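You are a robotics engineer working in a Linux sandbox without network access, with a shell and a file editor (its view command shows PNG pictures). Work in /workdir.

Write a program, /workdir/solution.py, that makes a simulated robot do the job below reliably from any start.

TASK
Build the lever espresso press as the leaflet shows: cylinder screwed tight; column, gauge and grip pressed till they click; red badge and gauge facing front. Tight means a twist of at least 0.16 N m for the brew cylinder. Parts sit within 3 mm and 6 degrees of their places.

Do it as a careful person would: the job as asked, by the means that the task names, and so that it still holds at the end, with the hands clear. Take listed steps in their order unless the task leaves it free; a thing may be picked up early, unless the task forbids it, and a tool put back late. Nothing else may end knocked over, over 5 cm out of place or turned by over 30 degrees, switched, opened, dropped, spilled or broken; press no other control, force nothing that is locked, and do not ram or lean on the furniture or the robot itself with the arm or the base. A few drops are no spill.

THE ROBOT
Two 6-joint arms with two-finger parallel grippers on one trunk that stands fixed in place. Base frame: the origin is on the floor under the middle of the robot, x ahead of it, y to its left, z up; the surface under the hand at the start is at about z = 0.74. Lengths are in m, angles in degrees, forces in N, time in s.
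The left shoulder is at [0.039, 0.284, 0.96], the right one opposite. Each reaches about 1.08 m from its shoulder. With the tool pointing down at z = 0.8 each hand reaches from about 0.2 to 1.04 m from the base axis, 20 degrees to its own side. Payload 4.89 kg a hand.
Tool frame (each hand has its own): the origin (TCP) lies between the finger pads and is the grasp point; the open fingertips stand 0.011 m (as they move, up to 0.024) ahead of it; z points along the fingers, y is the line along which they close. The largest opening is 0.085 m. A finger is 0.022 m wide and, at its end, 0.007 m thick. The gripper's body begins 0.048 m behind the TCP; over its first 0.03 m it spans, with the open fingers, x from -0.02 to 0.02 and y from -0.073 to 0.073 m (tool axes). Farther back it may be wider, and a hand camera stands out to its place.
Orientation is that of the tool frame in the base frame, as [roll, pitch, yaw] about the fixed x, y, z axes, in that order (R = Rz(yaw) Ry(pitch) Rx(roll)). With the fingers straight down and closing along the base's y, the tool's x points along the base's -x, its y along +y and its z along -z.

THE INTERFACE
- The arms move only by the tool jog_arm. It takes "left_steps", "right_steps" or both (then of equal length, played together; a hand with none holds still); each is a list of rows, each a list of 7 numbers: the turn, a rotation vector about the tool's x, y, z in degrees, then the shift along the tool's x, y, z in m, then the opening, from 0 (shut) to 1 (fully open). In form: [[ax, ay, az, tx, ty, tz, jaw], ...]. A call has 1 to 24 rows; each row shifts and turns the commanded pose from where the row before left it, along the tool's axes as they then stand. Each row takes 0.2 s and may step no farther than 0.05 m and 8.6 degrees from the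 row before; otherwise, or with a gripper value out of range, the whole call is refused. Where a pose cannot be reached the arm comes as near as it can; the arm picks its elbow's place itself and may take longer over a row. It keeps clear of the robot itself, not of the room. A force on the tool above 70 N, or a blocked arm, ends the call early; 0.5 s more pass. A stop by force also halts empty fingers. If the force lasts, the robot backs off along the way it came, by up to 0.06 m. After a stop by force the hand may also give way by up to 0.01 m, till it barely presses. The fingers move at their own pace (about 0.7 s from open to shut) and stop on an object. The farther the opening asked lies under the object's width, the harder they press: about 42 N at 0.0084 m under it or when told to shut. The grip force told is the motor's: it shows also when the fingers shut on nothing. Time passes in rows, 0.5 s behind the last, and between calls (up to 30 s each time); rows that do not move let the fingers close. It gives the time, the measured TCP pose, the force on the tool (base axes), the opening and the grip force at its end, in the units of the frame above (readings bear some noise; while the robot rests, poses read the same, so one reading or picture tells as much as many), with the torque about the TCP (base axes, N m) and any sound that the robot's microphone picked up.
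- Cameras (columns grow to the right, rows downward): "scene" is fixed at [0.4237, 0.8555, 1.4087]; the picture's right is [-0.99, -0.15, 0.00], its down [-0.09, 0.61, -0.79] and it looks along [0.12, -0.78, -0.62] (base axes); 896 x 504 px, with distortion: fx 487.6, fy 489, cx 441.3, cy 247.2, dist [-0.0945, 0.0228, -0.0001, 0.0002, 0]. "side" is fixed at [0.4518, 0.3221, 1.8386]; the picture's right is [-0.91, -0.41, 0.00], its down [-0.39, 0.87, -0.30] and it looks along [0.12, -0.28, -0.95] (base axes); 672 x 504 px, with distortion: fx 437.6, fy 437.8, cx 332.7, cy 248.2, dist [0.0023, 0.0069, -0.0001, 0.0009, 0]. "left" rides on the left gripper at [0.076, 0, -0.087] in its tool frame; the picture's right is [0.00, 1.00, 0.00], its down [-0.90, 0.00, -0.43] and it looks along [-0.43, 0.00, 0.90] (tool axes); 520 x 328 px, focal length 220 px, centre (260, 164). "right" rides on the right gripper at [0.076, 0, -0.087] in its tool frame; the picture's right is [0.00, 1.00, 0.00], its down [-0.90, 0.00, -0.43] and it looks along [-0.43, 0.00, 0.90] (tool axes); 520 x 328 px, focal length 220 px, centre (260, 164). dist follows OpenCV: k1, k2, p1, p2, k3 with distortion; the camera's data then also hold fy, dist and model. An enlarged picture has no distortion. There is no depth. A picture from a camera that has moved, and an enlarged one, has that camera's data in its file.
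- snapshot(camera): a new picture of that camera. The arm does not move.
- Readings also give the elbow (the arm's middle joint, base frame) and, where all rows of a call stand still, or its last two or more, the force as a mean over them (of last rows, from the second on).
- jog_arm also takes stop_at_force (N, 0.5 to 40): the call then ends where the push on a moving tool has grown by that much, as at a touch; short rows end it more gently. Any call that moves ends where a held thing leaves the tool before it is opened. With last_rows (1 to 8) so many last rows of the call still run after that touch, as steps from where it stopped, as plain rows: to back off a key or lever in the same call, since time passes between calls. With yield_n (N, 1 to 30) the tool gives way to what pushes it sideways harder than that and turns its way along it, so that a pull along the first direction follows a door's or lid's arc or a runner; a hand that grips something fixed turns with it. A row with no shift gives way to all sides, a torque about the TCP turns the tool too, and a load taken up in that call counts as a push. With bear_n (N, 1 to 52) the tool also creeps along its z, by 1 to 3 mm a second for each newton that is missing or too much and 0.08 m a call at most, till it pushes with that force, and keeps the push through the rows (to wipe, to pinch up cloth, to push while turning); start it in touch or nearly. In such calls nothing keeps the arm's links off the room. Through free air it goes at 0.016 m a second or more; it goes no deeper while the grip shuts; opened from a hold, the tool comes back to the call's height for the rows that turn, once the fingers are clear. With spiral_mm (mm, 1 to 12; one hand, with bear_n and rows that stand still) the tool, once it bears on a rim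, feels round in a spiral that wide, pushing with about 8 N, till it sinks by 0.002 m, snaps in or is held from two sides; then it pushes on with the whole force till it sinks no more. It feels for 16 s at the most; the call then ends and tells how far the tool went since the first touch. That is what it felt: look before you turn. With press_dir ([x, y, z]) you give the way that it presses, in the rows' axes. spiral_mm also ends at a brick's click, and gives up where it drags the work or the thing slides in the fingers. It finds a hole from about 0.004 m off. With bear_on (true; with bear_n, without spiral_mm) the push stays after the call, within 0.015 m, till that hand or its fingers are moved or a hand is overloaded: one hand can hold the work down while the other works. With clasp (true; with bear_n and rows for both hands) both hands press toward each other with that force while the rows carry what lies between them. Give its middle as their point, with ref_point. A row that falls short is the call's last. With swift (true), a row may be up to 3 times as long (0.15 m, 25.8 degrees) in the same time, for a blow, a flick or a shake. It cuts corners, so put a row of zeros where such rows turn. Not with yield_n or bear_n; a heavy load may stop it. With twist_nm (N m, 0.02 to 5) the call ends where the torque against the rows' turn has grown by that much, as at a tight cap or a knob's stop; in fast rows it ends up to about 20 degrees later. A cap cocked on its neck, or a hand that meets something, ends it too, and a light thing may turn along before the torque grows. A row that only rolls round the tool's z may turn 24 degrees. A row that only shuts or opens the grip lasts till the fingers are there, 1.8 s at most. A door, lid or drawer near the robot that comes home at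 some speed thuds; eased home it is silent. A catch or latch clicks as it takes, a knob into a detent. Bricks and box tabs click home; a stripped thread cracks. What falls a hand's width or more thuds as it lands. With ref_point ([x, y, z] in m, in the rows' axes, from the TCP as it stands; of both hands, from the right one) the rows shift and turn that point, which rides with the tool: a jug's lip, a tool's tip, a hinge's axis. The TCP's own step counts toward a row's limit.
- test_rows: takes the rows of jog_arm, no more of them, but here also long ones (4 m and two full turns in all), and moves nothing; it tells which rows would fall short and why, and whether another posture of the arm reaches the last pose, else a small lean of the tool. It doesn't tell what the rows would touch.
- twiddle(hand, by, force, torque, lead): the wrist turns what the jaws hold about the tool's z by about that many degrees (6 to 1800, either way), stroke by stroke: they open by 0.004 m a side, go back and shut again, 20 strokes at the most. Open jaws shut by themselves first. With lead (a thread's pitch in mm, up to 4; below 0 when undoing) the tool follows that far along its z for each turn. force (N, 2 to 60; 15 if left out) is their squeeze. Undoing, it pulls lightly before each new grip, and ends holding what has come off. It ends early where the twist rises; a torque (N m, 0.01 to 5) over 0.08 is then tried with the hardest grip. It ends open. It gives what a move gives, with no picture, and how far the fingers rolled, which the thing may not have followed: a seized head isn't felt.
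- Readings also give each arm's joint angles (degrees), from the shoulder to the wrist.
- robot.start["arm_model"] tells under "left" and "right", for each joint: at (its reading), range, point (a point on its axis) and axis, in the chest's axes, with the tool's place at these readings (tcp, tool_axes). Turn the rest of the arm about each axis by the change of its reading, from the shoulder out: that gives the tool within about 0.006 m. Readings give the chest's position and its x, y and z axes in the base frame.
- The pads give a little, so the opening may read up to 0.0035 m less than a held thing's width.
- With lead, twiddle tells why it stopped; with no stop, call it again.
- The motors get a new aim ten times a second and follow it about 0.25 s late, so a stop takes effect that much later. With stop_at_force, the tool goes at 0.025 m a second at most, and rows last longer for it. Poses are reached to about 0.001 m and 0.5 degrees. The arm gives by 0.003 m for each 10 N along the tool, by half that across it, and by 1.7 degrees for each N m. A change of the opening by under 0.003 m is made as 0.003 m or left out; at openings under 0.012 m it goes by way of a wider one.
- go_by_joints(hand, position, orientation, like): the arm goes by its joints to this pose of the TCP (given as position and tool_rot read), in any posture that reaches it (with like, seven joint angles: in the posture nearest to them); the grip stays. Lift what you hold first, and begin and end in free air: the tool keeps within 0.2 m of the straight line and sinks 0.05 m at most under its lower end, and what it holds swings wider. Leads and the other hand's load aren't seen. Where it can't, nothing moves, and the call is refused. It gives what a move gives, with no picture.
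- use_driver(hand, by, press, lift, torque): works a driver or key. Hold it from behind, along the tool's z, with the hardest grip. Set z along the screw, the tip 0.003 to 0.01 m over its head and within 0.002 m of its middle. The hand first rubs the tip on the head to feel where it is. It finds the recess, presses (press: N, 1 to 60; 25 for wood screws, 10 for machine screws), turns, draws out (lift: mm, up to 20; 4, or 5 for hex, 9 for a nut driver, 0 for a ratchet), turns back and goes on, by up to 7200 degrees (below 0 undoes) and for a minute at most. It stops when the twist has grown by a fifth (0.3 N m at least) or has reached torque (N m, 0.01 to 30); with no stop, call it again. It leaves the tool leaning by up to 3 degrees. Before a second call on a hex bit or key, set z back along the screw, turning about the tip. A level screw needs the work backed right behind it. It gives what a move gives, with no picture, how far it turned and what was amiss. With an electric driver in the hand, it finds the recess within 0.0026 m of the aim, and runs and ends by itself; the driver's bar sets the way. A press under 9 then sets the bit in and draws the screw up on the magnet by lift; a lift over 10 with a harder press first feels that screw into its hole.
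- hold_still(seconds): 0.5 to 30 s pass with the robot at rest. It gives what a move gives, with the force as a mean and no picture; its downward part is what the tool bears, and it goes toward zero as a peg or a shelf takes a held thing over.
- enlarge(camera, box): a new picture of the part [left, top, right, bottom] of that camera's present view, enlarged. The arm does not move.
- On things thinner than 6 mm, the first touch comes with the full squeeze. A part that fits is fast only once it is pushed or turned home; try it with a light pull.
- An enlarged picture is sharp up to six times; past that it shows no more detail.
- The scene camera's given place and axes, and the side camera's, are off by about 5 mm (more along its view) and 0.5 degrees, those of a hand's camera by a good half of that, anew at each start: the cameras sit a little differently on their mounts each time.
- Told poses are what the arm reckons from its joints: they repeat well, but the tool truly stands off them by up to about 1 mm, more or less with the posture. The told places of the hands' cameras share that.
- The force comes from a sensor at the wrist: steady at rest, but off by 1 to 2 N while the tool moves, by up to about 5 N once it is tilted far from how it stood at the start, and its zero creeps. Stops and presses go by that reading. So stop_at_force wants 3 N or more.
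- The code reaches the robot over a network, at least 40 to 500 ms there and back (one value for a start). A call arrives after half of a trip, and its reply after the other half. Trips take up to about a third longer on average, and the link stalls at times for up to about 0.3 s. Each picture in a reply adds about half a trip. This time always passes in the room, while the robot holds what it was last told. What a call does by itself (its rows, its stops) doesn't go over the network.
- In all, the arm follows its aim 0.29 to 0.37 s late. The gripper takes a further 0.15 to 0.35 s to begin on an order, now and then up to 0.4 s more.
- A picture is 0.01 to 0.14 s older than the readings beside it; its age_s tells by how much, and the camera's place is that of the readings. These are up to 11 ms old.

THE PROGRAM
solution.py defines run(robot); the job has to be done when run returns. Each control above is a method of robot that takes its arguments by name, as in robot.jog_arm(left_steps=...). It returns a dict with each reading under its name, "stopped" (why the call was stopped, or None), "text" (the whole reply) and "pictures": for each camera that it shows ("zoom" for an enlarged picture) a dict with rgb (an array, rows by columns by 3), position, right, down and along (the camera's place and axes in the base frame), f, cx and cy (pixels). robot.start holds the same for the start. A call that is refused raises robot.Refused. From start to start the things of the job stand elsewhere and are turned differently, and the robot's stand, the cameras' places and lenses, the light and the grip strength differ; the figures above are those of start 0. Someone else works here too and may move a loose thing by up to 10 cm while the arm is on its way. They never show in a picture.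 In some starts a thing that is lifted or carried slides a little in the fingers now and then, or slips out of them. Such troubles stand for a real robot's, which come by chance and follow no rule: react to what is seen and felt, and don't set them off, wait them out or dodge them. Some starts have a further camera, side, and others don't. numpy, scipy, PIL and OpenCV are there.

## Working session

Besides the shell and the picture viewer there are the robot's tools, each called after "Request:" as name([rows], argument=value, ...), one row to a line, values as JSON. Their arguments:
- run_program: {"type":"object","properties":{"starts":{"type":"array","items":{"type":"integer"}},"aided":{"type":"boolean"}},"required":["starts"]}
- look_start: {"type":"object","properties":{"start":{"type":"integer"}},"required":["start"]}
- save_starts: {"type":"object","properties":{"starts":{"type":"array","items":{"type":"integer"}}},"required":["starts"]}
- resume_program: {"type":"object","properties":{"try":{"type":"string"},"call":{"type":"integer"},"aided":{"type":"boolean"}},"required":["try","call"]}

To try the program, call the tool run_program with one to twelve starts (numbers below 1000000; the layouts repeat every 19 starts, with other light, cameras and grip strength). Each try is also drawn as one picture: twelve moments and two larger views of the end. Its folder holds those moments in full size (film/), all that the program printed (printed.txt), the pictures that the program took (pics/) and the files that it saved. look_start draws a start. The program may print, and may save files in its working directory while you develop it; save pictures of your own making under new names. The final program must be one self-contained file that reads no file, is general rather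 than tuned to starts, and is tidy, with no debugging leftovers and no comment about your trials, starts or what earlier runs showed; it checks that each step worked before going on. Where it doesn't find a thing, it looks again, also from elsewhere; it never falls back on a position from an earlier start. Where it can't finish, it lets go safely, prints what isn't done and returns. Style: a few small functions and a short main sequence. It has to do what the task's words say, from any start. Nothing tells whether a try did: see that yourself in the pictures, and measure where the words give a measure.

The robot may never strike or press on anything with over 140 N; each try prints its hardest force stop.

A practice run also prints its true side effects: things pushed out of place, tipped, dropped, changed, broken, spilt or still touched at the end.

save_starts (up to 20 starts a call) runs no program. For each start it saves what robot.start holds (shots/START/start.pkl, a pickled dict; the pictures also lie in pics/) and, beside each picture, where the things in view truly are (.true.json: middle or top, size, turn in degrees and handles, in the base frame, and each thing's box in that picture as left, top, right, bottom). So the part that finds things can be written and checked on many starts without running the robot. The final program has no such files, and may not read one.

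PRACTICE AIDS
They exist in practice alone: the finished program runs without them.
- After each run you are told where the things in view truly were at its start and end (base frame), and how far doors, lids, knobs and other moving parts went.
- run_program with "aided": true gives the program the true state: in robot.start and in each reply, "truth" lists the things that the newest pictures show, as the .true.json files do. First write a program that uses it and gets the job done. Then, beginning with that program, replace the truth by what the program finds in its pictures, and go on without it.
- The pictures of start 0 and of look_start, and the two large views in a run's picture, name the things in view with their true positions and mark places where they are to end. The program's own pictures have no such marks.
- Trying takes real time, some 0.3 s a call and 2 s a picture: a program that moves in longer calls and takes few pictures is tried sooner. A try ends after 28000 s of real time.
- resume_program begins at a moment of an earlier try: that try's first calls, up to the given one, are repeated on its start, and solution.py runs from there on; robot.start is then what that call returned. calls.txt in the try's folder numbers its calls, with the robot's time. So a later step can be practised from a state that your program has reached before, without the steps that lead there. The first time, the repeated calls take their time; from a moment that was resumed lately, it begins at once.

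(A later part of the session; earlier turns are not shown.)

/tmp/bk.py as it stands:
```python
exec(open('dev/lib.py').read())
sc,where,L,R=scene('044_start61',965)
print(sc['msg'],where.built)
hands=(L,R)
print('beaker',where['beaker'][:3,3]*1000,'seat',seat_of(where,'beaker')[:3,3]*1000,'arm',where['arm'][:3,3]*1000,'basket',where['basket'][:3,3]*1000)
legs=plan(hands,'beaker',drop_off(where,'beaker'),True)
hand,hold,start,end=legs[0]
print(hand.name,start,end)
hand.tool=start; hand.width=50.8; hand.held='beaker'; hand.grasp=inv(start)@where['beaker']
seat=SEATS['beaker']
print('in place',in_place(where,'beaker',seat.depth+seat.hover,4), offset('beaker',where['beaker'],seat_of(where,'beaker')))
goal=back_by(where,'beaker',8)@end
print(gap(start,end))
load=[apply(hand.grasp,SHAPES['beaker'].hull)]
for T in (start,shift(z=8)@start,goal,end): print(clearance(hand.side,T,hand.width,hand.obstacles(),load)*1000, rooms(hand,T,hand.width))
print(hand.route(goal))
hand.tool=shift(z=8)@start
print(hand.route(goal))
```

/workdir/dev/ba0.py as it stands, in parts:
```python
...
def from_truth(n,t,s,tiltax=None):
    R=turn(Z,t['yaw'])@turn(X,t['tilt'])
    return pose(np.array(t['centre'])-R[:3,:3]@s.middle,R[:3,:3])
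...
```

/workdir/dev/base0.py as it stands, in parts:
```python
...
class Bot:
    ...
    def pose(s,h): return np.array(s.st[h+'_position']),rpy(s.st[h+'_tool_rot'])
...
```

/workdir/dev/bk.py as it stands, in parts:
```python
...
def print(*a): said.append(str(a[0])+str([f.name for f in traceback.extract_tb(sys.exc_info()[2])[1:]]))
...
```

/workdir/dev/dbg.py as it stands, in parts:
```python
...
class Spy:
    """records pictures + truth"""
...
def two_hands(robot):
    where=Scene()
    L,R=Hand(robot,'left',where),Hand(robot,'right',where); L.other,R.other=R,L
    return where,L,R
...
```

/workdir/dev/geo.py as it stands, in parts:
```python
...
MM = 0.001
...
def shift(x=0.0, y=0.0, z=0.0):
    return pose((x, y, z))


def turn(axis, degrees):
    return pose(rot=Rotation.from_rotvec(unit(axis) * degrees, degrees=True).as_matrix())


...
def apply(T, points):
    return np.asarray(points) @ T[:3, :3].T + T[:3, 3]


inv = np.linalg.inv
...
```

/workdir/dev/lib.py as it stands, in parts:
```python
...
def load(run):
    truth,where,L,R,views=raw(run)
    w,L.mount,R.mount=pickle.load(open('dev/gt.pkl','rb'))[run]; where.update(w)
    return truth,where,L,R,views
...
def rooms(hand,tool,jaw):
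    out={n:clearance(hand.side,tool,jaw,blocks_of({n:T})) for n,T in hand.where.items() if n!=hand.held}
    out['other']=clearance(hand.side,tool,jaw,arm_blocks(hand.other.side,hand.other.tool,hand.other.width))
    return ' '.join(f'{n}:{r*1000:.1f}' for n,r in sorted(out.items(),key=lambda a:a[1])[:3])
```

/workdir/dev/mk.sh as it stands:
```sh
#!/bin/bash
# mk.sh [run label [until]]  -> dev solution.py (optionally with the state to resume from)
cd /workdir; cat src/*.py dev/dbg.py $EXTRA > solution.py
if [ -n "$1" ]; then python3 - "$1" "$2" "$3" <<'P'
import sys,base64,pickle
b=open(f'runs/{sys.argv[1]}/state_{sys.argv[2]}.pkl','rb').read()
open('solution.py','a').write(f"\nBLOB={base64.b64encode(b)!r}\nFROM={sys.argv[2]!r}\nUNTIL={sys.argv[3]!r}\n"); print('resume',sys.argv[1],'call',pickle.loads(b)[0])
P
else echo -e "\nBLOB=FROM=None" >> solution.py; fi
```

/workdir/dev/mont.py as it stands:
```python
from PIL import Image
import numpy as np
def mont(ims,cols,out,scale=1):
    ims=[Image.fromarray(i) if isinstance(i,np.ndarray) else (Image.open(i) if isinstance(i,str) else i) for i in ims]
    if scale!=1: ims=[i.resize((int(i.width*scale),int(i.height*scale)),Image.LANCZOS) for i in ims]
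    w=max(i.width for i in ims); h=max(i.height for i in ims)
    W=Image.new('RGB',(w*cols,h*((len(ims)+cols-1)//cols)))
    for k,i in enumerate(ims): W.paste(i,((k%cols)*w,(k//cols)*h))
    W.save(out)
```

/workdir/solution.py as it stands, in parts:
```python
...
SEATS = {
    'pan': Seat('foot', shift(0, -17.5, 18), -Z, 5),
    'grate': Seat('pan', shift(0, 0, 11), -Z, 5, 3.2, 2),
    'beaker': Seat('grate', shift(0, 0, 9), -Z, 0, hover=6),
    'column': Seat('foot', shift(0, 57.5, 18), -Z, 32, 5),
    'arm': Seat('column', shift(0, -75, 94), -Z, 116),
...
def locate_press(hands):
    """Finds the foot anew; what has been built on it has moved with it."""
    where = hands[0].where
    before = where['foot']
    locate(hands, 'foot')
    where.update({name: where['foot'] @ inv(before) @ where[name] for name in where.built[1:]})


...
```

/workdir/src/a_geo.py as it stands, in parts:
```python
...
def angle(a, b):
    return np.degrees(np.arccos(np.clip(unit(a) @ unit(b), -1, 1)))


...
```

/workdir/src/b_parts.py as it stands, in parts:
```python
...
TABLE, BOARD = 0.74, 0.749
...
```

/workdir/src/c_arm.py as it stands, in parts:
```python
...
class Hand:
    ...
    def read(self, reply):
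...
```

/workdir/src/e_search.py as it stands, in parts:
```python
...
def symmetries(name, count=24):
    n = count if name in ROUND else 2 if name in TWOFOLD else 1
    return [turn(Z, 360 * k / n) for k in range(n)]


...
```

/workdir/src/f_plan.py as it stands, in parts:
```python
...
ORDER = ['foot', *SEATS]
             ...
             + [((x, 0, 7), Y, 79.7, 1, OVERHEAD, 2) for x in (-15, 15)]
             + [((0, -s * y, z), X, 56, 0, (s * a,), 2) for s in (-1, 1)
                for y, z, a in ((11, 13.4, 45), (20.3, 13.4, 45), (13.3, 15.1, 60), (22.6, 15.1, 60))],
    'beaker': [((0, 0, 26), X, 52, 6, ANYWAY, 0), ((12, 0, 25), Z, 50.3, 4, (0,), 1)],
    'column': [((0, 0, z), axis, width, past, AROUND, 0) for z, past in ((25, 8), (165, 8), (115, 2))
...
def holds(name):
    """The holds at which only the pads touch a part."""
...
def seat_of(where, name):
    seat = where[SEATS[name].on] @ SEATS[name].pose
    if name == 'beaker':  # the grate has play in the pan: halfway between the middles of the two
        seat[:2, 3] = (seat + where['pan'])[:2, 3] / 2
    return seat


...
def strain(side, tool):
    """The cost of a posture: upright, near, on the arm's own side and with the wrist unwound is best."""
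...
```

```bash
cd /workdir && export OMP_NUM_THREADS=1 OPENBLAS_NUM_THREADS=1 && cat > /tmp/g.py <<'E'
exec(open('dev/lib.py').read())
calls,w,hs,state,truth=pickle.load(open(f'runs/044_start61/state_review.pkl','rb'))
class Rb: start=state
where,L,R=two_hands(Rb); where.update(w); where.built=[n for n in ORDER if n not in('beaker','grate')]
where['beaker']=pose((.52,.2,BOARD))
home=seat_of(where,'grate')
for sg in (1,-1):
  where['grate']=home@shift(5*sg,0,3.5)@turn(Y,-6*sg)
  print('sg',sg,'ends z',apply(inv(home)@where['grate'],np.array([[28,0,5.1],[-28,0,5.1]])*MM)[:,2]*1000)
  for h in holds('grate'):
    if h.cost==10 and h.width==56:
      for hand in (L,R):
        for S in symmetries('grate'):
          T=where['grate']@S@h.pose
          if strain(hand.side,T)<np.inf and T[0,2]>0:
            print(hand.name,np.round(h.pose[:3,3]*1000),round(angle(T[:3,2],-Z)),'cam',np.sign(T[2,0]),'|',rooms(hand,T,56),'|',rooms(hand,T,66),'|',rooms(hand,shift(z=25)@T,56))
E
python3 /tmp/g.py
```

```text
sg 1 ends z [11.5   5.65]
left [ 0. 25. 28.] 45 cam -1.0 | grip:-2.0 grate:0.2 pan:0.8 | grip:-2.0 pan:4.7 grate:5.2 | grip:-12.3 lever:-0.2 arm:8.1
right [ 0. 25. 28.] 45 cam -1.0 | grip:-2.0 grate:0.2 pan:0.8 | grip:-2.0 pan:4.7 grate:5.2 | grip:-12.3 lever:-0.2 arm:8.1
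left [ 0. 25. 28.] 45 cam 1.0 | grip:-8.7 cylinder:-3.4 lever:-1.6 | grip:-8.7 lever:-3.9 cylinder:-2.5 | grip:-11.2 lever:-5.2 arm:8.5
right [ 0. 25. 28.] 45 cam 1.0 | grip:-8.7 cylinder:-3.4 lever:-1.6 | grip:-8.7 lever:-3.9 cylinder:-2.5 | grip:-11.2 lever:-5.2 arm:8.5
left [ 0. 35. 28.] 45 cam -1.0 | grate:0.2 pan:0.8 grip:1.3 | grip:1.3 pan:4.7 grate:5.2 | grip:-12.6 lever:2.2 arm:14.1
right [ 0. 35. 28.] 45 cam -1.0 | grate:0.2 pan:0.8 grip:1.3 | grip:1.3 pan:4.7 grate:5.2 | grip:-12.6 lever:2.2 arm:14.1
left [ 0. 35. 28.] 45 cam 1.0 | grip:-8.7 lever:-0.6 grate:0.2 | grip:-10.0 lever:-3.1 cylinder:0.6 | grip:-9.6 lever:-5.3 other:12.6
right [ 0. 35. 28.] 45 cam 1.0 | grip:-8.7 lever:-0.6 grate:0.2 | grip:-10.0 lever:-3.1 cylinder:0.6 | grip:-9.6 lever:-5.3 arm:14.5
left [ 0. 31. 25.] 60 cam -1.0 | grate:0.2 pan:0.8 foot:12.1 | pan:4.4 grate:5.3 foot:12.8 | grip:2.8 arm:16.1 basket:18.8
right [ 0. 31. 25.] 60 cam -1.0 | grate:0.2 pan:0.8 foot:12.1 | pan:4.4 grate:5.3 foot:12.8 | grip:2.8 arm:16.1 basket:18.8
left [ 0. 31. 25.] 60 cam 1.0 | grip:-8.1 grate:0.2 pan:1.5 | grip:-8.1 pan:2.6 grate:5.3 | grip:-12.1 lever:-4.0 other:14.9
right [ 0. 31. 25.] 60 cam 1.0 | grip:-8.1 grate:0.2 pan:1.5 | grip:-8.1 pan:2.6 grate:5.3 | grip:-12.1 lever:-4.0 arm:16.0
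left [ 0. 40. 25.] 60 cam -1.0 | grate:0.2 pan:0.8 foot:12.1 | pan:4.4 grate:5.3 foot:12.8 | grip:5.3 arm:20.3 grate:21.5
right [ 0. 40. 25.] 60 cam -1.0 | grate:0.2 pan:0.8 foot:12.1 | pan:4.4 grate:5.3 foot:12.8 | grip:5.3 arm:20.3 grate:21.5
left [ 0. 40. 25.] 60 cam 1.0 | grip:-8.3 grate:0.2 pan:1.5 | grip:-8.3 pan:2.6 grate:5.3 | grip:-12.2 lever:-4.2 other:18.7
right [ 0. 40. 25.] 60 cam 1.0 | grip:-8.3 grate:0.2 pan:1.5 | grip:-8.3 pan:2.6 grate:5.3 | grip:-12.2 lever:-4.2 arm:20.5
left [  0. -25.  28.] 45 cam 1.0 | grip:-8.7 cylinder:-3.4 lever:-1.6 | grip:-8.7 lever:-3.9 cylinder:-2.5 | grip:-11.2 lever:-5.2 arm:8.5
right [  0. -25.  28.] 45 cam 1.0 | grip:-8.7 cylinder:-3.4 lever:-1.6 | grip:-8.7 lever:-3.9 cylinder:-2.5 | grip:-11.2 lever:-5.2 arm:8.5
left [  0. -25.  28.] 45 cam -1.0 | grip:-2.0 grate:0.2 pan:0.8 | grip:-2.0 pan:4.7 grate:5.2 | grip:-12.3 lever:-0.2 arm:8.1
right [  0. -25.  28.] 45 cam -1.0 | grip:-2.0 grate:0.2 pan:0.8 | grip:-2.0 pan:4.7 grate:5.2 | grip:-12.3 lever:-0.2 arm:8.1
left [  0. -35.  28.] 45 cam 1.0 | grip:-8.7 lever:-0.6 grate:0.2 | grip:-10.0 lever:-3.1 cylinder:0.6 | grip:-9.6 lever:-5.3 other:12.6
right [  0. -35.  28.] 45 cam 1.0 | grip:-8.7 lever:-0.6 grate:0.2 | grip:-10.0 lever:-3.1 cylinder:0.6 | grip:-9.6 lever:-5.3 arm:14.5
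left [  0. -35.  28.] 45 cam -1.0 | grate:0.2 pan:0.8 grip:1.3 | grip:1.3 pan:4.7 grate:5.2 | grip:-12.6 lever:2.2 arm:14.1
right [  0. -35.  28.] 45 cam -1.0 | grate:0.2 pan:0.8 grip:1.3 | grip:1.3 pan:4.7 grate:5.2 | grip:-12.6 lever:2.2 arm:14.1
left [  0. -31.  25.] 60 cam 1.0 | grip:-8.1 grate:0.2 pan:1.5 | grip:-8.1 pan:2.6 grate:5.3 | grip:-12.1 lever:-4.0 other:14.9
right [  0. -31.  25.] 60 cam 1.0 | grip:-8.1 grate:0.2 pan:1.5 | grip:-8.1 pan:2.6 grate:5.3 | grip:-12.1 lever:-4.0 arm:16.0
left [  0. -31.  25.] 60 cam -1.0 | grate:0.2 pan:0.8 foot:12.1 | pan:4.4 grate:5.3 foot:12.8 | grip:2.8 arm:16.1 basket:18.8
right [  0. -31.  25.] 60 cam -1.0 | grate:0.2 pan:0.8 foot:12.1 | pan:4.4 grate:5.3 foot:12.8 | grip:2.8 arm:16.1 basket:18.8
left [  0. -40.  25.] 60 cam 1.0 | grip:-8.3 grate:0.2 pan:1.5 | grip:-8.3 pan:2.6 grate:5.3 | grip:-12.2 lever:-4.2 other:18.7
right [  0. -40.  25.] 60 cam 1.0 | grip:-8.3 grate:0.2 pan:1.5 | grip:-8.3 pan:2.6 grate:5.3 | grip:-12.2 lever:-4.2 arm:20.5
left [  0. -40.  25.] 60 cam -1.0 | grate:0.2 pan:0.8 foot:12.1 | pan:4.4 grate:5.3 foot:12.8 | grip:5.3 arm:20.3 grate:21.5
right [  0. -40.  25.] 60 cam -1.0 | grate:0.2 pan:0.8 foot:12.1 | pan:4.4 grate:5.3 foot:12.8 | grip:5.3 arm:20.3 grate:21.5
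sg -1 ends z [ 5.65 11.5 ]
left [ 0. 25. 28.] 45 cam -1.0 | grip:-2.0 grate:0.2 pan:0.8 | grip:-2.0 pan:3.1 grate:5.2 | grip:-11.5 lever:-2.0 arm:8.7
right [ 0. 25. 28.] 45 cam -1.0 | grip:-2.0 grate:0.2 pan:0.8 | grip:-2.0 pan:3.1 grate:5.2 | grip:-11.5 lever:-2.0 arm:8.7
left [ 0. 25. 28.] 45 cam 1.0 | grip:-8.4 lever:-1.5 cylinder:-1.1 | grip:-10.5 lever:-3.7 cylinder:-1.4 | grip:-11.6 lever:-5.0 piston:8.1
right [ 0. 25. 28.] 45 cam 1.0 | grip:-8.4 lever:-1.5 cylinder:-1.1 | grip:-10.5 lever:-3.7 cylinder:-1.4 | grip:-11.6 lever:-5.0 piston:8.1
left [ 0. 35. 28.] 45 cam -1.0 | grate:0.2 pan:0.8 grip:1.4 | grip:0.2 pan:3.1 grate:5.2 | grip:-10.4 lever:2.8 arm:14.5
right [ 0. 35. 28.] 45 cam -1.0 | grate:0.2 pan:0.8 grip:1.4 | grip:0.2 pan:3.1 grate:5.2 | grip:-10.4 lever:2.8 arm:14.5
left [ 0. 35. 28.] 45 cam 1.0 | grip:-8.7 lever:-3.2 grate:0.2 | grip:-10.6 lever:-2.6 cylinder:1.9 | grip:-11.3 lever:-5.0 other:10.7
right [ 0. 35. 28.] 45 cam 1.0 | grip:-8.7 lever:-3.2 grate:0.2 | grip:-10.6 lever:-2.6 cylinder:1.9 | grip:-11.3 lever:-5.0 arm:14.6
left [ 0. 31. 25.] 60 cam -1.0 | grate:0.2 pan:0.8 foot:12.1 | pan:2.6 grate:5.3 foot:13.0 | grip:3.4 arm:16.0 basket:18.4
right [ 0. 31. 25.] 60 cam -1.0 | grate:0.2 pan:0.8 foot:12.1 | pan:2.6 grate:5.3 foot:13.0 | grip:3.4 arm:16.0 basket:18.4
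left [ 0. 31. 25.] 60 cam 1.0 | grip:-7.8 grate:0.2 pan:1.0 | grip:-7.8 pan:2.6 grate:5.3 | grip:-12.3 lever:-4.2 other:14.8
right [ 0. 31. 25.] 60 cam 1.0 | grip:-7.8 grate:0.2 pan:1.0 | grip:-7.8 pan:2.6 grate:5.3 | grip:-12.3 lever:-4.2 arm:16.1
left [ 0. 40. 25.] 60 cam -1.0 | grate:0.2 pan:0.8 foot:12.1 | pan:2.6 grate:5.3 foot:13.0 | grip:5.9 arm:20.4 grate:21.5
right [ 0. 40. 25.] 60 cam -1.0 | grate:0.2 pan:0.8 foot:12.1 | pan:2.6 grate:5.3 foot:13.0 | grip:5.9 arm:20.4 grate:21.5
left [ 0. 40. 25.] 60 cam 1.0 | grip:-8.1 grate:0.2 pan:1.0 | grip:-8.1 pan:2.6 grate:5.3 | grip:-12.0 lever:-4.0 other:18.9
right [ 0. 40. 25.] 60 cam 1.0 | grip:-8.1 grate:0.2 pan:1.0 | grip:-8.1 pan:2.6 grate:5.3 | grip:-12.0 lever:-4.0 arm:20.6
left [  0. -25.  28.] 45 cam 1.0 | grip:-8.4 lever:-1.5 cylinder:-1.1 | grip:-10.5 lever:-3.7 cylinder:-1.4 | grip:-11.6 lever:-5.0 piston:8.1
right [  0. -25.  28.] 45 cam 1.0 | grip:-8.4 lever:-1.5 cylinder:-1.1 | grip:-10.5 lever:-3.7 cylinder:-1.4 | grip:-11.6 lever:-5.0 piston:8.1
left [  0. -25.  28.] 45 cam -1.0 | grip:-2.0 grate:0.2 pan:0.8 | grip:-2.0 pan:3.1 grate:5.2 | grip:-11.5 lever:-2.0 arm:8.7
right [  0. -25.  28.] 45 cam -1.0 | grip:-2.0 grate:0.2 pan:0.8 | grip:-2.0 pan:3.1 grate:5.2 | grip:-11.5 lever:-2.0 arm:8.7
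left [  0. -35.  28.] 45 cam 1.0 | grip:-8.7 lever:-3.2 grate:0.2 | grip:-10.6 lever:-2.6 cylinder:1.9 | grip:-11.3 lever:-5.0 other:10.7
right [  0. -35.  28.] 45 cam 1.0 | grip:-8.7 lever:-3.2 grate:0.2 | grip:-10.6 lever:-2.6 cylinder:1.9 | grip:-11.3 lever:-5.0 arm:14.6
left [  0. -35.  28.] 45 cam -1.0 | grate:0.2 pan:0.8 grip:1.4 | grip:0.2 pan:3.1 grate:5.2 | grip:-10.4 lever:2.8 arm:14.5
right [  0. -35.  28.] 45 cam -1.0 | grate:0.2 pan:0.8 grip:1.4 | grip:0.2 pan:3.1 grate:5.2 | grip:-10.4 lever:2.8 arm:14.5
left [  0. -31.  25.] 60 cam 1.0 | grip:-7.8 grate:0.2 pan:1.0 | grip:-7.8 pan:2.6 grate:5.3 | grip:-12.3 lever:-4.2 other:14.8
right [  0. -31.  25.] 60 cam 1.0 | grip:-7.8 grate:0.2 pan:1.0 | grip:-7.8 pan:2.6 grate:5.3 | grip:-12.3 lever:-4.2 arm:16.1
left [  0. -31.  25.] 60 cam -1.0 | grate:0.2 pan:0.8 foot:12.1 | pan:2.6 grate:5.3 foot:13.0 | grip:3.4 arm:16.0 basket:18.4
right [  0. -31.  25.] 60 cam -1.0 | grate:0.2 pan:0.8 foot:12.1 | pan:2.6 grate:5.3 foot:13.0 | grip:3.4 arm:16.0 basket:18.4
left [  0. -40.  25.] 60 cam 1.0 | grip:-8.1 grate:0.2 pan:1.0 | grip:-8.1 pan:2.6 grate:5.3 | grip:-12.0 lever:-4.0 other:18.9
right [  0. -40.  25.] 60 cam 1.0 | grip:-8.1 grate:0.2 pan:1.0 | grip:-8.1 pan:2.6 grate:5.3 | grip:-12.0 lever:-4.0 arm:20.6
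left [  0. -40.  25.] 60 cam -1.0 | grate:0.2 pan:0.8 foot:12.1 | pan:2.6 grate:5.3 foot:13.0 | grip:5.9 arm:20.4 grate:21.5
right [  0. -40.  25.] 60 cam -1.0 | grate:0.2 pan:0.8 foot:12.1 | pan:2.6 grate:5.3 foot:13.0 | grip:5.9 arm:20.4 grate:21.5
```

```bash
cd /workdir && export OMP_NUM_THREADS=1 OPENBLAS_NUM_THREADS=1 && python3 - <<'E'
p='/workdir/src/f_plan.py'; s=open(p).read()
old="""             + [((0, -s * y, z), X, 56, 0, (s * a,), 2) for s in (-1, 1)
                for y, z, a in ((11, 13.4, 45), (20.3, 13.4, 45), (13.3, 15.1, 60), (22.6, 15.1, 60))],
"""
new="""             + [((0, s * y, z), X, 56, 0, (-60 * s,), z - 13) for s, y, z in product((-1, 1), (13, 22.5), (15, 16))],
"""
assert old in s
open(p,'w').write(s.replace(old,new))
import glob
calls=[l.split() for l in open('runs/049_start80/calls.txt')]
en=[c for c in calls if c[-1]=='enlarge']
ps=sorted(int(f.split('/')[-1].split('_')[0]) for f in glob.glob('runs/049_start80/pics/*_zoom.png'))
print(len(en),len(ps)); print([(p,c[0],c[1]) for p,c in zip(ps,en)][-26:])
E
(CASES="gsup gfup glup gs8" timeout 400 python3 dev/bk.py 044_start61 032_start34 > /tmp/b1.txt 2>&1 &) ; CASES="gsup gfup glup gs8" SEED=4 timeout 400 python3 dev/bk.py 033_start44 034_start46 > /tmp/b2.txt 2>&1; sleep 10; cut -c1-400 /tmp/b1.txt /tmp/b2.txt
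cat src/*.py dev/dbg.py > solution.py; echo -e "\nBLOB=FROM=None\nUNTIL='pan'" >> solution.py
```

```text
190 190
[(865, '807', '1597.2'), (866, '808', '1597.4'), (872, '814', '1605.5'), (873, '815', '1605.6'), (897, '839', '1645.9'), (901, '843', '1653.9'), (905, '847', '1662.6'), (909, '851', '1669.0'), (912, '853', '1671.8'), (917, '858', '1682.3'), (920, '861', '1689.5'), (922, '863', '1695.3'), (924, '865', '1699.5'), (926, '867', '1704.3'), (930, '871', '1710.7'), (934, '875', '1717.1'), (936, '877', '1721.3'), (938, '879', '1725.0'), (940, '881', '1729.2'), (944, '885', '1739.1'), (960, '900', '1765.7'), (961, '901', '1765.9'), (979, '919', '1804.8'), (980, '920', '1804.9'), (989, '929', '1817.1'), (991, '931', '1820.0')]
044_start61 gsup OK 8s rows 428 least -0.2 ['bring', 'insert', 'slide'] held grate pan:6.7 foot:16.8 grip:27.1 homes [0.0, 0.0] ['plan right(60,60)', 'plan left(60,60)']
044_start61 gfup OK 6s rows 393 least -0.2 ['bring', 'insert', 'slide'] held grate pan:5.8 foot:15.8 grip:28.1 homes [0.0, 0.0] ['plan right(60,60)', 'plan left(60,60)']
044_start61 glup FAILED 217s rows 448 least 20.8 ['locate', 'inspect', 'views_of', 'look', 'stand', 'go', 'slide'] held None gauge:20.8 arm:46.6 grip:46.6 homes [0.0, 0.0] ["Trouble: no way to handle the grate.['assemble', 'bring', 'take']", "Trouble: no way to handle the grate.['assemble', 'bring', 'take']", "Trouble: no way to handle the grate.['assemble', 'bring', 'take']", "Trouble: no way to 
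044_start61 gs8 FAILED 89s rows 785 least 5.4 ['clear_away', 'put_aside', 'fetch', 'close_in', 'set_jaw'] held None beaker:-0.5 arm:5.4 basket:7.9 homes [0.49, 0.0] ['plan left(69,75)', "Trouble: no free way for the left hand.['assemble', 'clear_away', 'put_aside', 'set_down', 'go']", 'plan left(69,75)', "Trouble: no free way for the left hand.['assemble', 'find', 'put_aside', 'set_down', 'go']", 
033_start44 gsup OK 23s rows 372 least -0.2 ['bring', 'insert', 'slide'] held grate pan:6.7 foot:16.4 grip:27.5 homes [0.0, 0.0] ['plan right(60,60)', 'plan left(60,60)']
033_start44 gfup OK 22s rows 472 least -0.9 ['bring', 'take', 'fetch', 'lift'] held beaker arm:-0.9 gauge:9.6 cylinder:16.6 homes [0.0, 0.0] ['plan right(60,60)', 'plan right(60,60)']
033_start44 glup OK 6s rows 395 least -0.2 ['bring', 'insert', 'slide'] held grate pan:5.8 foot:15.4 grip:28.5 homes [0.0, 0.0] ['plan right(64,60)', 'plan left(60,60)']
033_start44 gs8 OK 10s rows 625 least -2.9 ['bring', 'take', 'fetch', 'lift'] held beaker table:0.7 frame board:13.9 foot:125.9 homes [0.0, 0.0] ['plan left(49,45)', 'plan right(60,60)', 'plan left(60,60)']
034_start46 gsup FAILED 222s rows 734 least 31.9 ['locate', 'inspect', 'views_of', 'look', 'stand', 'go', 'slide'] held None leaflet:31.9 lever board:64.7 table:72.4 homes [0.0, 0.0] ["Trouble: no way to handle the grate.['assemble', 'bring', 'take']", "Trouble: no way to handle the grate.['assemble', 'bring', 'take']", "Trouble: no way to handle the grate.['assemble', 'bring', 'take']", "Trouble:
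```

Request:
run_program(starts=[80], aided=true)

```text
start 80: the program ran to its end; ended at 196 s after 83 calls; force stops 0; side effects: none; picture: runs/054_start80/film.png
truly, at the start (base frame, m): press foot middle [0.657, 0.007, 0.765], turned -114.0 degrees; drip pan middle [0.509, 0.359, 0.757], turned 49.0 degrees; drip grate middle [0.638, 0.294, 0.753], turned 141.0 degrees; enamel beaker middle [0.54, 0.201, 0.774], turned -141.0 degrees; brew arm middle [0.797, 0.221, 0.766], turned -39.0 degrees; press basket middle [0.514, -0.175, 0.764], turned 16.0 degrees; shower plate middle [0.552, -0.241, 0.753], turned -89.0 degrees; heat sleeve middle [0.643, -0.175, 0.764], turned 172.0 degrees; piston middle [0.64, -0.244, 0.782], turned -89.0 degrees; lever middle [0.71, -0.226, 0.759], turned 1.0 degrees; hinge pin middle [0.764, -0.299, 0.758], turned -179.0 degrees; column middle [0.738, 0.362, 0.766], turned 151.0 degrees; brew cylinder middle [0.597, -0.33, 0.777], turned 131.0 degrees; pressure gauge middle [0.805, -0.357, 0.756], turned 66.0 degrees; lever grip middle [0.761, -0.178, 0.762], turned 1.0 degrees; frame board middle [0.646, 0.314, 0.757], turned -82.0 degrees
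truly, at the end (base frame, m): press foot middle [0.57, 0.035, 0.765], turned -90.0 degrees; drip pan middle [0.509, 0.359, 0.757], turned 49.0 degrees; drip grate middle [0.638, 0.294, 0.753], turned 141.0 degrees; enamel beaker middle [0.54, 0.201, 0.774], turned -141.0 degrees; brew arm middle [0.797, 0.221, 0.766], turned -39.0 degrees; press basket middle [0.514, -0.175, 0.764], turned 16.0 degrees; shower plate middle [0.552, -0.241, 0.753], turned -89.0 degrees; heat sleeve middle [0.643, -0.175, 0.764], turned 172.0 degrees; piston middle [0.64, -0.244, 0.782], turned -89.0 degrees; lever middle [0.71, -0.226, 0.759], turned 1.0 degrees; hinge pin middle [0.764, -0.299, 0.758], turned -179.0 degrees; column middle [0.738, 0.362, 0.766], turned 151.0 degrees; brew cylinder middle [0.597, -0.33, 0.777], turned 131.0 degrees; pressure gauge middle [0.805, -0.357, 0.756], turned 66.0 degrees; lever grip middle [0.761, -0.178, 0.762], turned 1.0 degrees; frame board middle [0.646, 0.314, 0.757], turned -82.0 degrees
[56] explore: doubtful []
[56] == foot clock 103 cpu 38
[60] foot: inspect 0.79 0.78 moved [-0.25  0.25 -0.04] [ 0.01 -0.01 -0.03] vs truth [ 0.9  0.5 -0. ] tilt 0
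[60] foot: plan right(15,15)
[64] foot: pre-grasp 0.81 moved [-0.21  0.03 -0.11] [-0.11 -0.05  0.06] vs truth [ 1.   0.7 -0.1] tilt 0
[71] foot: width 42.5 of 42.4 force [-0.3  0.3  5.5]
[81] foot: inspect 0.80 0.75 moved [ 0.24 -0.2  -0.97] [0.97 0.3  0.03] vs truth [0.  0.4 0. ] tilt 0
Stopped: until. Not done: pan, grate, beaker, column, arm, basket, plate, cylinder, sleeve, piston, gauge, lever, pin, grip.
[81] == end clock 186 cpu 44
```

```bash
cd /workdir && cat > dev/x80.py <<'E'

def SETUP(hands):
    where=hands[0].where; where['foot']=from_truth('foot',dict(centre=[0.572,0.031,0.765],yaw=-81.6,tilt=0))
    for n in SEATS: where[n]=seat_of(where,n)
    where.built=list(ORDER); Spy.me.calls=843
    for h in hands: h.read(Spy.me.robot.start); h.jaw=h.width
    locate_press(hands)
E
EXTRA=dev/x80.py bash dev/mk.sh 054_start80 pan
```

```text
Traceback (most recent call last):
  File "<stdin>", line 2, in <module>
FileNotFoundError: [Errno 2] No such file or directory: 'runs/054_start80/state_pan.pkl'
```

Request:
resume_program(try="049_start80", call=843, aided=true)

```text
start 80: the program ran to its end; ended at 1662 s after 2 calls; force stops 0; side effects: none; picture: runs/055_start80/film.png
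truly, at the start (base frame, m): press foot middle [0.657, 0.007, 0.765], turned -114.0 degrees; drip pan middle [0.509, 0.359, 0.757], turned 49.0 degrees; drip grate middle [0.638, 0.294, 0.753], turned 141.0 degrees; enamel beaker middle [0.54, 0.201, 0.774], turned -141.0 degrees; brew arm middle [0.797, 0.221, 0.766], turned -39.0 degrees; press basket middle [0.514, -0.175, 0.764], turned 16.0 degrees; shower plate middle [0.552, -0.241, 0.753], turned -89.0 degrees; heat sleeve middle [0.643, -0.175, 0.764], turned 172.0 degrees; piston middle [0.64, -0.244, 0.782], turned -89.0 degrees; lever middle [0.71, -0.226, 0.759], turned 1.0 degrees; hinge pin middle [0.764, -0.299, 0.758], turned -179.0 degrees; column middle [0.738, 0.362, 0.766], turned 151.0 degrees; brew cylinder middle [0.597, -0.33, 0.777], turned 131.0 degrees; pressure gauge middle [0.805, -0.357, 0.756], turned 66.0 degrees; lever grip middle [0.761, -0.178, 0.762], turned 1.0 degrees; frame board middle [0.646, 0.314, 0.757], turned -82.0 degrees
truly, at the end (base frame, m): press foot middle [0.572, 0.031, 0.765], turned -82.0 degrees; drip pan middle [0.555, 0.028, 0.766], turned 98.0 degrees; drip grate middle [0.555, 0.023, 0.776], turned 96.0 degrees; enamel beaker middle [0.524, 0.149, 0.77], turned 155.0 degrees; brew arm middle [0.588, 0.017, 0.869], turned -81.0 degrees; heat sleeve middle [0.554, 0.028, 0.897], turned 163.0 degrees; piston middle [0.554, 0.028, 0.911], turned -54.0 degrees; lever middle [0.561, 0.029, 0.953], turned -82.0 degrees; hinge pin middle [0.63, 0.03, 0.955], turned 19.0 degrees; column middle [0.629, 0.039, 0.863], turned -81.0 degrees; brew cylinder middle [0.554, 0.028, 0.893], turned -1.0 degrees; pressure gauge middle [0.563, -0.027, 0.892], turned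 -81.0 degrees; lever grip middle [0.48, 0.017, 0.951], turned -81.0 degrees; frame board middle [0.646, 0.314, 0.757], turned -82.0 degrees; lever board middle [0.652, -0.243, 0.749], turned -89.0 degrees
Traceback (most recent call last):
  File "solution.py", line 1942, in run
    if BLOB: resume(hands)  #D
       ^^^^
NameError: name 'BLOB' is not defined
[0] == end clock 1654 cpu 1
```

```bash
cd /workdir && EXTRA=dev/x80.py bash dev/mk.sh 054_start80 foot
```

```text
resume 054_start80 call 56
```

Request:
resume_program(try="049_start80", call=843, aided=true)

```text
start 80: the program ran to its end; ended at 1658 s after 3 calls; force stops 0; side effects: none; picture: runs/056_start80/film.png
truly, at the start (base frame, m): press foot middle [0.657, 0.007, 0.765], turned -114.0 degrees; drip pan middle [0.509, 0.359, 0.757], turned 49.0 degrees; drip grate middle [0.638, 0.294, 0.753], turned 141.0 degrees; enamel beaker middle [0.54, 0.201, 0.774], turned -141.0 degrees; brew arm middle [0.797, 0.221, 0.766], turned -39.0 degrees; press basket middle [0.514, -0.175, 0.764], turned 16.0 degrees; shower plate middle [0.552, -0.241, 0.753], turned -89.0 degrees; heat sleeve middle [0.643, -0.175, 0.764], turned 172.0 degrees; piston middle [0.64, -0.244, 0.782], turned -89.0 degrees; lever middle [0.71, -0.226, 0.759], turned 1.0 degrees; hinge pin middle [0.764, -0.299, 0.758], turned -179.0 degrees; column middle [0.738, 0.362, 0.766], turned 151.0 degrees; brew cylinder middle [0.597, -0.33, 0.777], turned 131.0 degrees; pressure gauge middle [0.805, -0.357, 0.756], turned 66.0 degrees; lever grip middle [0.761, -0.178, 0.762], turned 1.0 degrees; frame board middle [0.646, 0.314, 0.757], turned -82.0 degrees
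truly, at the end (base frame, m): press foot middle [0.572, 0.031, 0.765], turned -82.0 degrees; drip pan middle [0.555, 0.028, 0.766], turned 98.0 degrees; drip grate middle [0.555, 0.023, 0.776], turned 96.0 degrees; enamel beaker middle [0.524, 0.149, 0.77], turned 155.0 degrees; brew arm middle [0.588, 0.017, 0.869], turned -81.0 degrees; heat sleeve middle [0.554, 0.028, 0.897], turned 163.0 degrees; piston middle [0.554, 0.028, 0.911], turned -54.0 degrees; lever middle [0.561, 0.029, 0.953], turned -82.0 degrees; hinge pin middle [0.63, 0.03, 0.955], turned 19.0 degrees; column middle [0.629, 0.039, 0.863], turned -81.0 degrees; brew cylinder middle [0.554, 0.028, 0.893], turned -1.0 degrees; pressure gauge middle [0.563, -0.027, 0.892], turned -81.0 degrees; lever grip middle [0.48, 0.017, 0.951], turned -81.0 degrees; frame board middle [0.646, 0.314, 0.757], turned -82.0 degrees; lever board middle [0.652, -0.243, 0.749], turned -89.0 degrees
Traceback (most recent call last):
  File "solution.py", line 1942, in run
    if BLOB: resume(hands)  #D
             ~~~~~~^^^^^^^
  File "solution.py", line 2031, in resume
    if 'SETUP' in globals(): SETUP(hands)
                             ~~~~~^^^^^^^
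  File "solution.py", line 2060, in SETUP
    locate_press(hands)
    ~~~~~~~~~~~~^^^^^^^
  File "solution.py", line 1513, in locate_press
    locate(hands, 'foot')
    ~~~~~~^^^^^^^^^^^^^^^
  File "solution.py", line 1490, in locate
    if inspect(hands, name):
       ~~~~~~~^^^^^^^^^^^^^
  File "solution.py", line 1473, in inspect
    views = views_of(hands, middle_of(where, name), SHAPES[name].radius + 0.015, count, 0.3, (25, 38, 12, 55), name)
  File "solution.py", line 1463, in views_of
    views += look(hand, centre, radius, count - len(views), distance, slants, name=name)
             ~~~~^^^^^^^^^^^^^^^^^^^^^^^^^^^^^^^^^^^^^^^^^^^^^^^^^^^^^^^^^^^^^^^^^^^^^^^
  File "solution.py", line 713, in look
    while len(views) < count and stand(hand, centre, radius, distance, slants, ups,
                                 ~~~~~^^^^^^^^^^^^^^^^^^^^^^^^^^^^^^^^^^^^^^^^^^^^^
  File "solution.py", line 704, in stand
    hand.go(best, still=2)
    ~~~~~~~^^^^^^^^^^^^^^^
  File "solution.py", line 467, in go
    if self.slide(corner, CARRY if self.held else 0.04, still=still * (corner is goal))['stopped']:
       ~~~~~~~~~~^^^^^^^^^^^^^^^^^^^^^^^^^^^^^^^^^^^^^^^^^^^^^^^^^^^^^^^^^^^^^^^^^^^^^^
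  File "solution.py", line 413, in slide
    return self.jog(line(self.side, self.tool, goal, step), **how)
           ~~~~~~~~^^^^^^^^^^^^^^^^^^^^^^^^^^^^^^^^^^^^^^^^^^^^^^^
  File "solution.py", line 403, in jog
    raise Trouble(f'a move was refused ({refusal})') from None
<run_path>.Trouble: a move was refused (1.0011764705882353 is not a number from 0 to 1)
Stopped: a move was refused (1.0011764705882353 is not a number from 0 to 1). Not done: the last look at the beaker.
[845] == end clock 1657 cpu 0
```

```bash
cd /workdir && cat dev/x80.py && ls src dev bak && wc -l src/* && cat dev/mk.sh dev/final.sh
```

```text
def SETUP(hands):
    where=hands[0].where; where['foot']=from_truth('foot',dict(centre=[0.572,0.031,0.765],yaw=-81.6,tilt=0))
    for n in SEATS: where[n]=seat_of(where,n)
    where.built=list(ORDER); Spy.me.calls=843
    for h in hands: h.read(Spy.me.robot.start); h.jaw=h.width
    locate_press(hands)
bak:
final_035.py
final_038.py
final_041.py
final_046.py
src_024
src_025
src_027
src_030
src_034
src_035
src_038
src_041
src_044
src_046
src_pre_tidy

dev:
aside.py
ba.py
ba0.pkl
ba0.py
ba1.py
base0.py
bk.py
bot1.py
cand.py
col.py
dbg.py
det.py
drops.py
e1.py
e2.py
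e3.py
e4.py
e5.py
fake.py
final.sh
g_act_old.py
geo.py
gt.pkl
gt.py
kin.py
lib.py
limits.py
lint.py
lowway.py
m1.py
mk.sh
mkset.py
mont.py
peek.py
peek2.py
pert.py
plan.py
pm.py
pmodels.py
raw.py
rect.py
refit.py
seats.py
stress.py
sub.py
t.py
tr.sh
why.py
x1.py
x2.py
x3.py
x61.py
x80.py

src:
a_geo.py
b_parts.py
c_arm.py
d_vision.py
e_search.py
f_plan.py
g_look.py
h_act.py
i_main.py
   188 src/a_geo.py
    88 src/b_parts.py
   247 src/c_arm.py
   193 src/d_vision.py
   358 src/e_search.py
   335 src/f_plan.py
   134 src/g_look.py
   344 src/h_act.py
    72 src/i_main.py
  1959 total
#!/bin/bash
# mk.sh [run label [until]]  -> dev solution.py (optionally with the state to resume from)
cd /workdir; cat src/*.py dev/dbg.py $EXTRA > solution.py
if [ -n "$1" ]; then python3 - "$1" "$2" "$3" <<'P'
import sys,base64,pickle
b=open(f'runs/{sys.argv[1]}/state_{sys.argv[2]}.pkl','rb').read()
open('solution.py','a').write(f"\nBLOB={base64.b64encode(b)!r}\nFROM={sys.argv[2]!r}\nUNTIL={sys.argv[3]!r}\n"); print('resume',sys.argv[1],'call',pickle.loads(b)[0])
P
else echo -e "\nBLOB=FROM=None" >> solution.py; fi
#!/bin/bash
# the program without the development lines
cd /workdir; cat src/*.py | grep -v '  #D$' | sed 's/#F //' > solution.py; python3 -m pyflakes solution.py 2>/dev/null; python3 -c "import ast;ast.parse(open('solution.py').read())"; wc -l solution.py
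```

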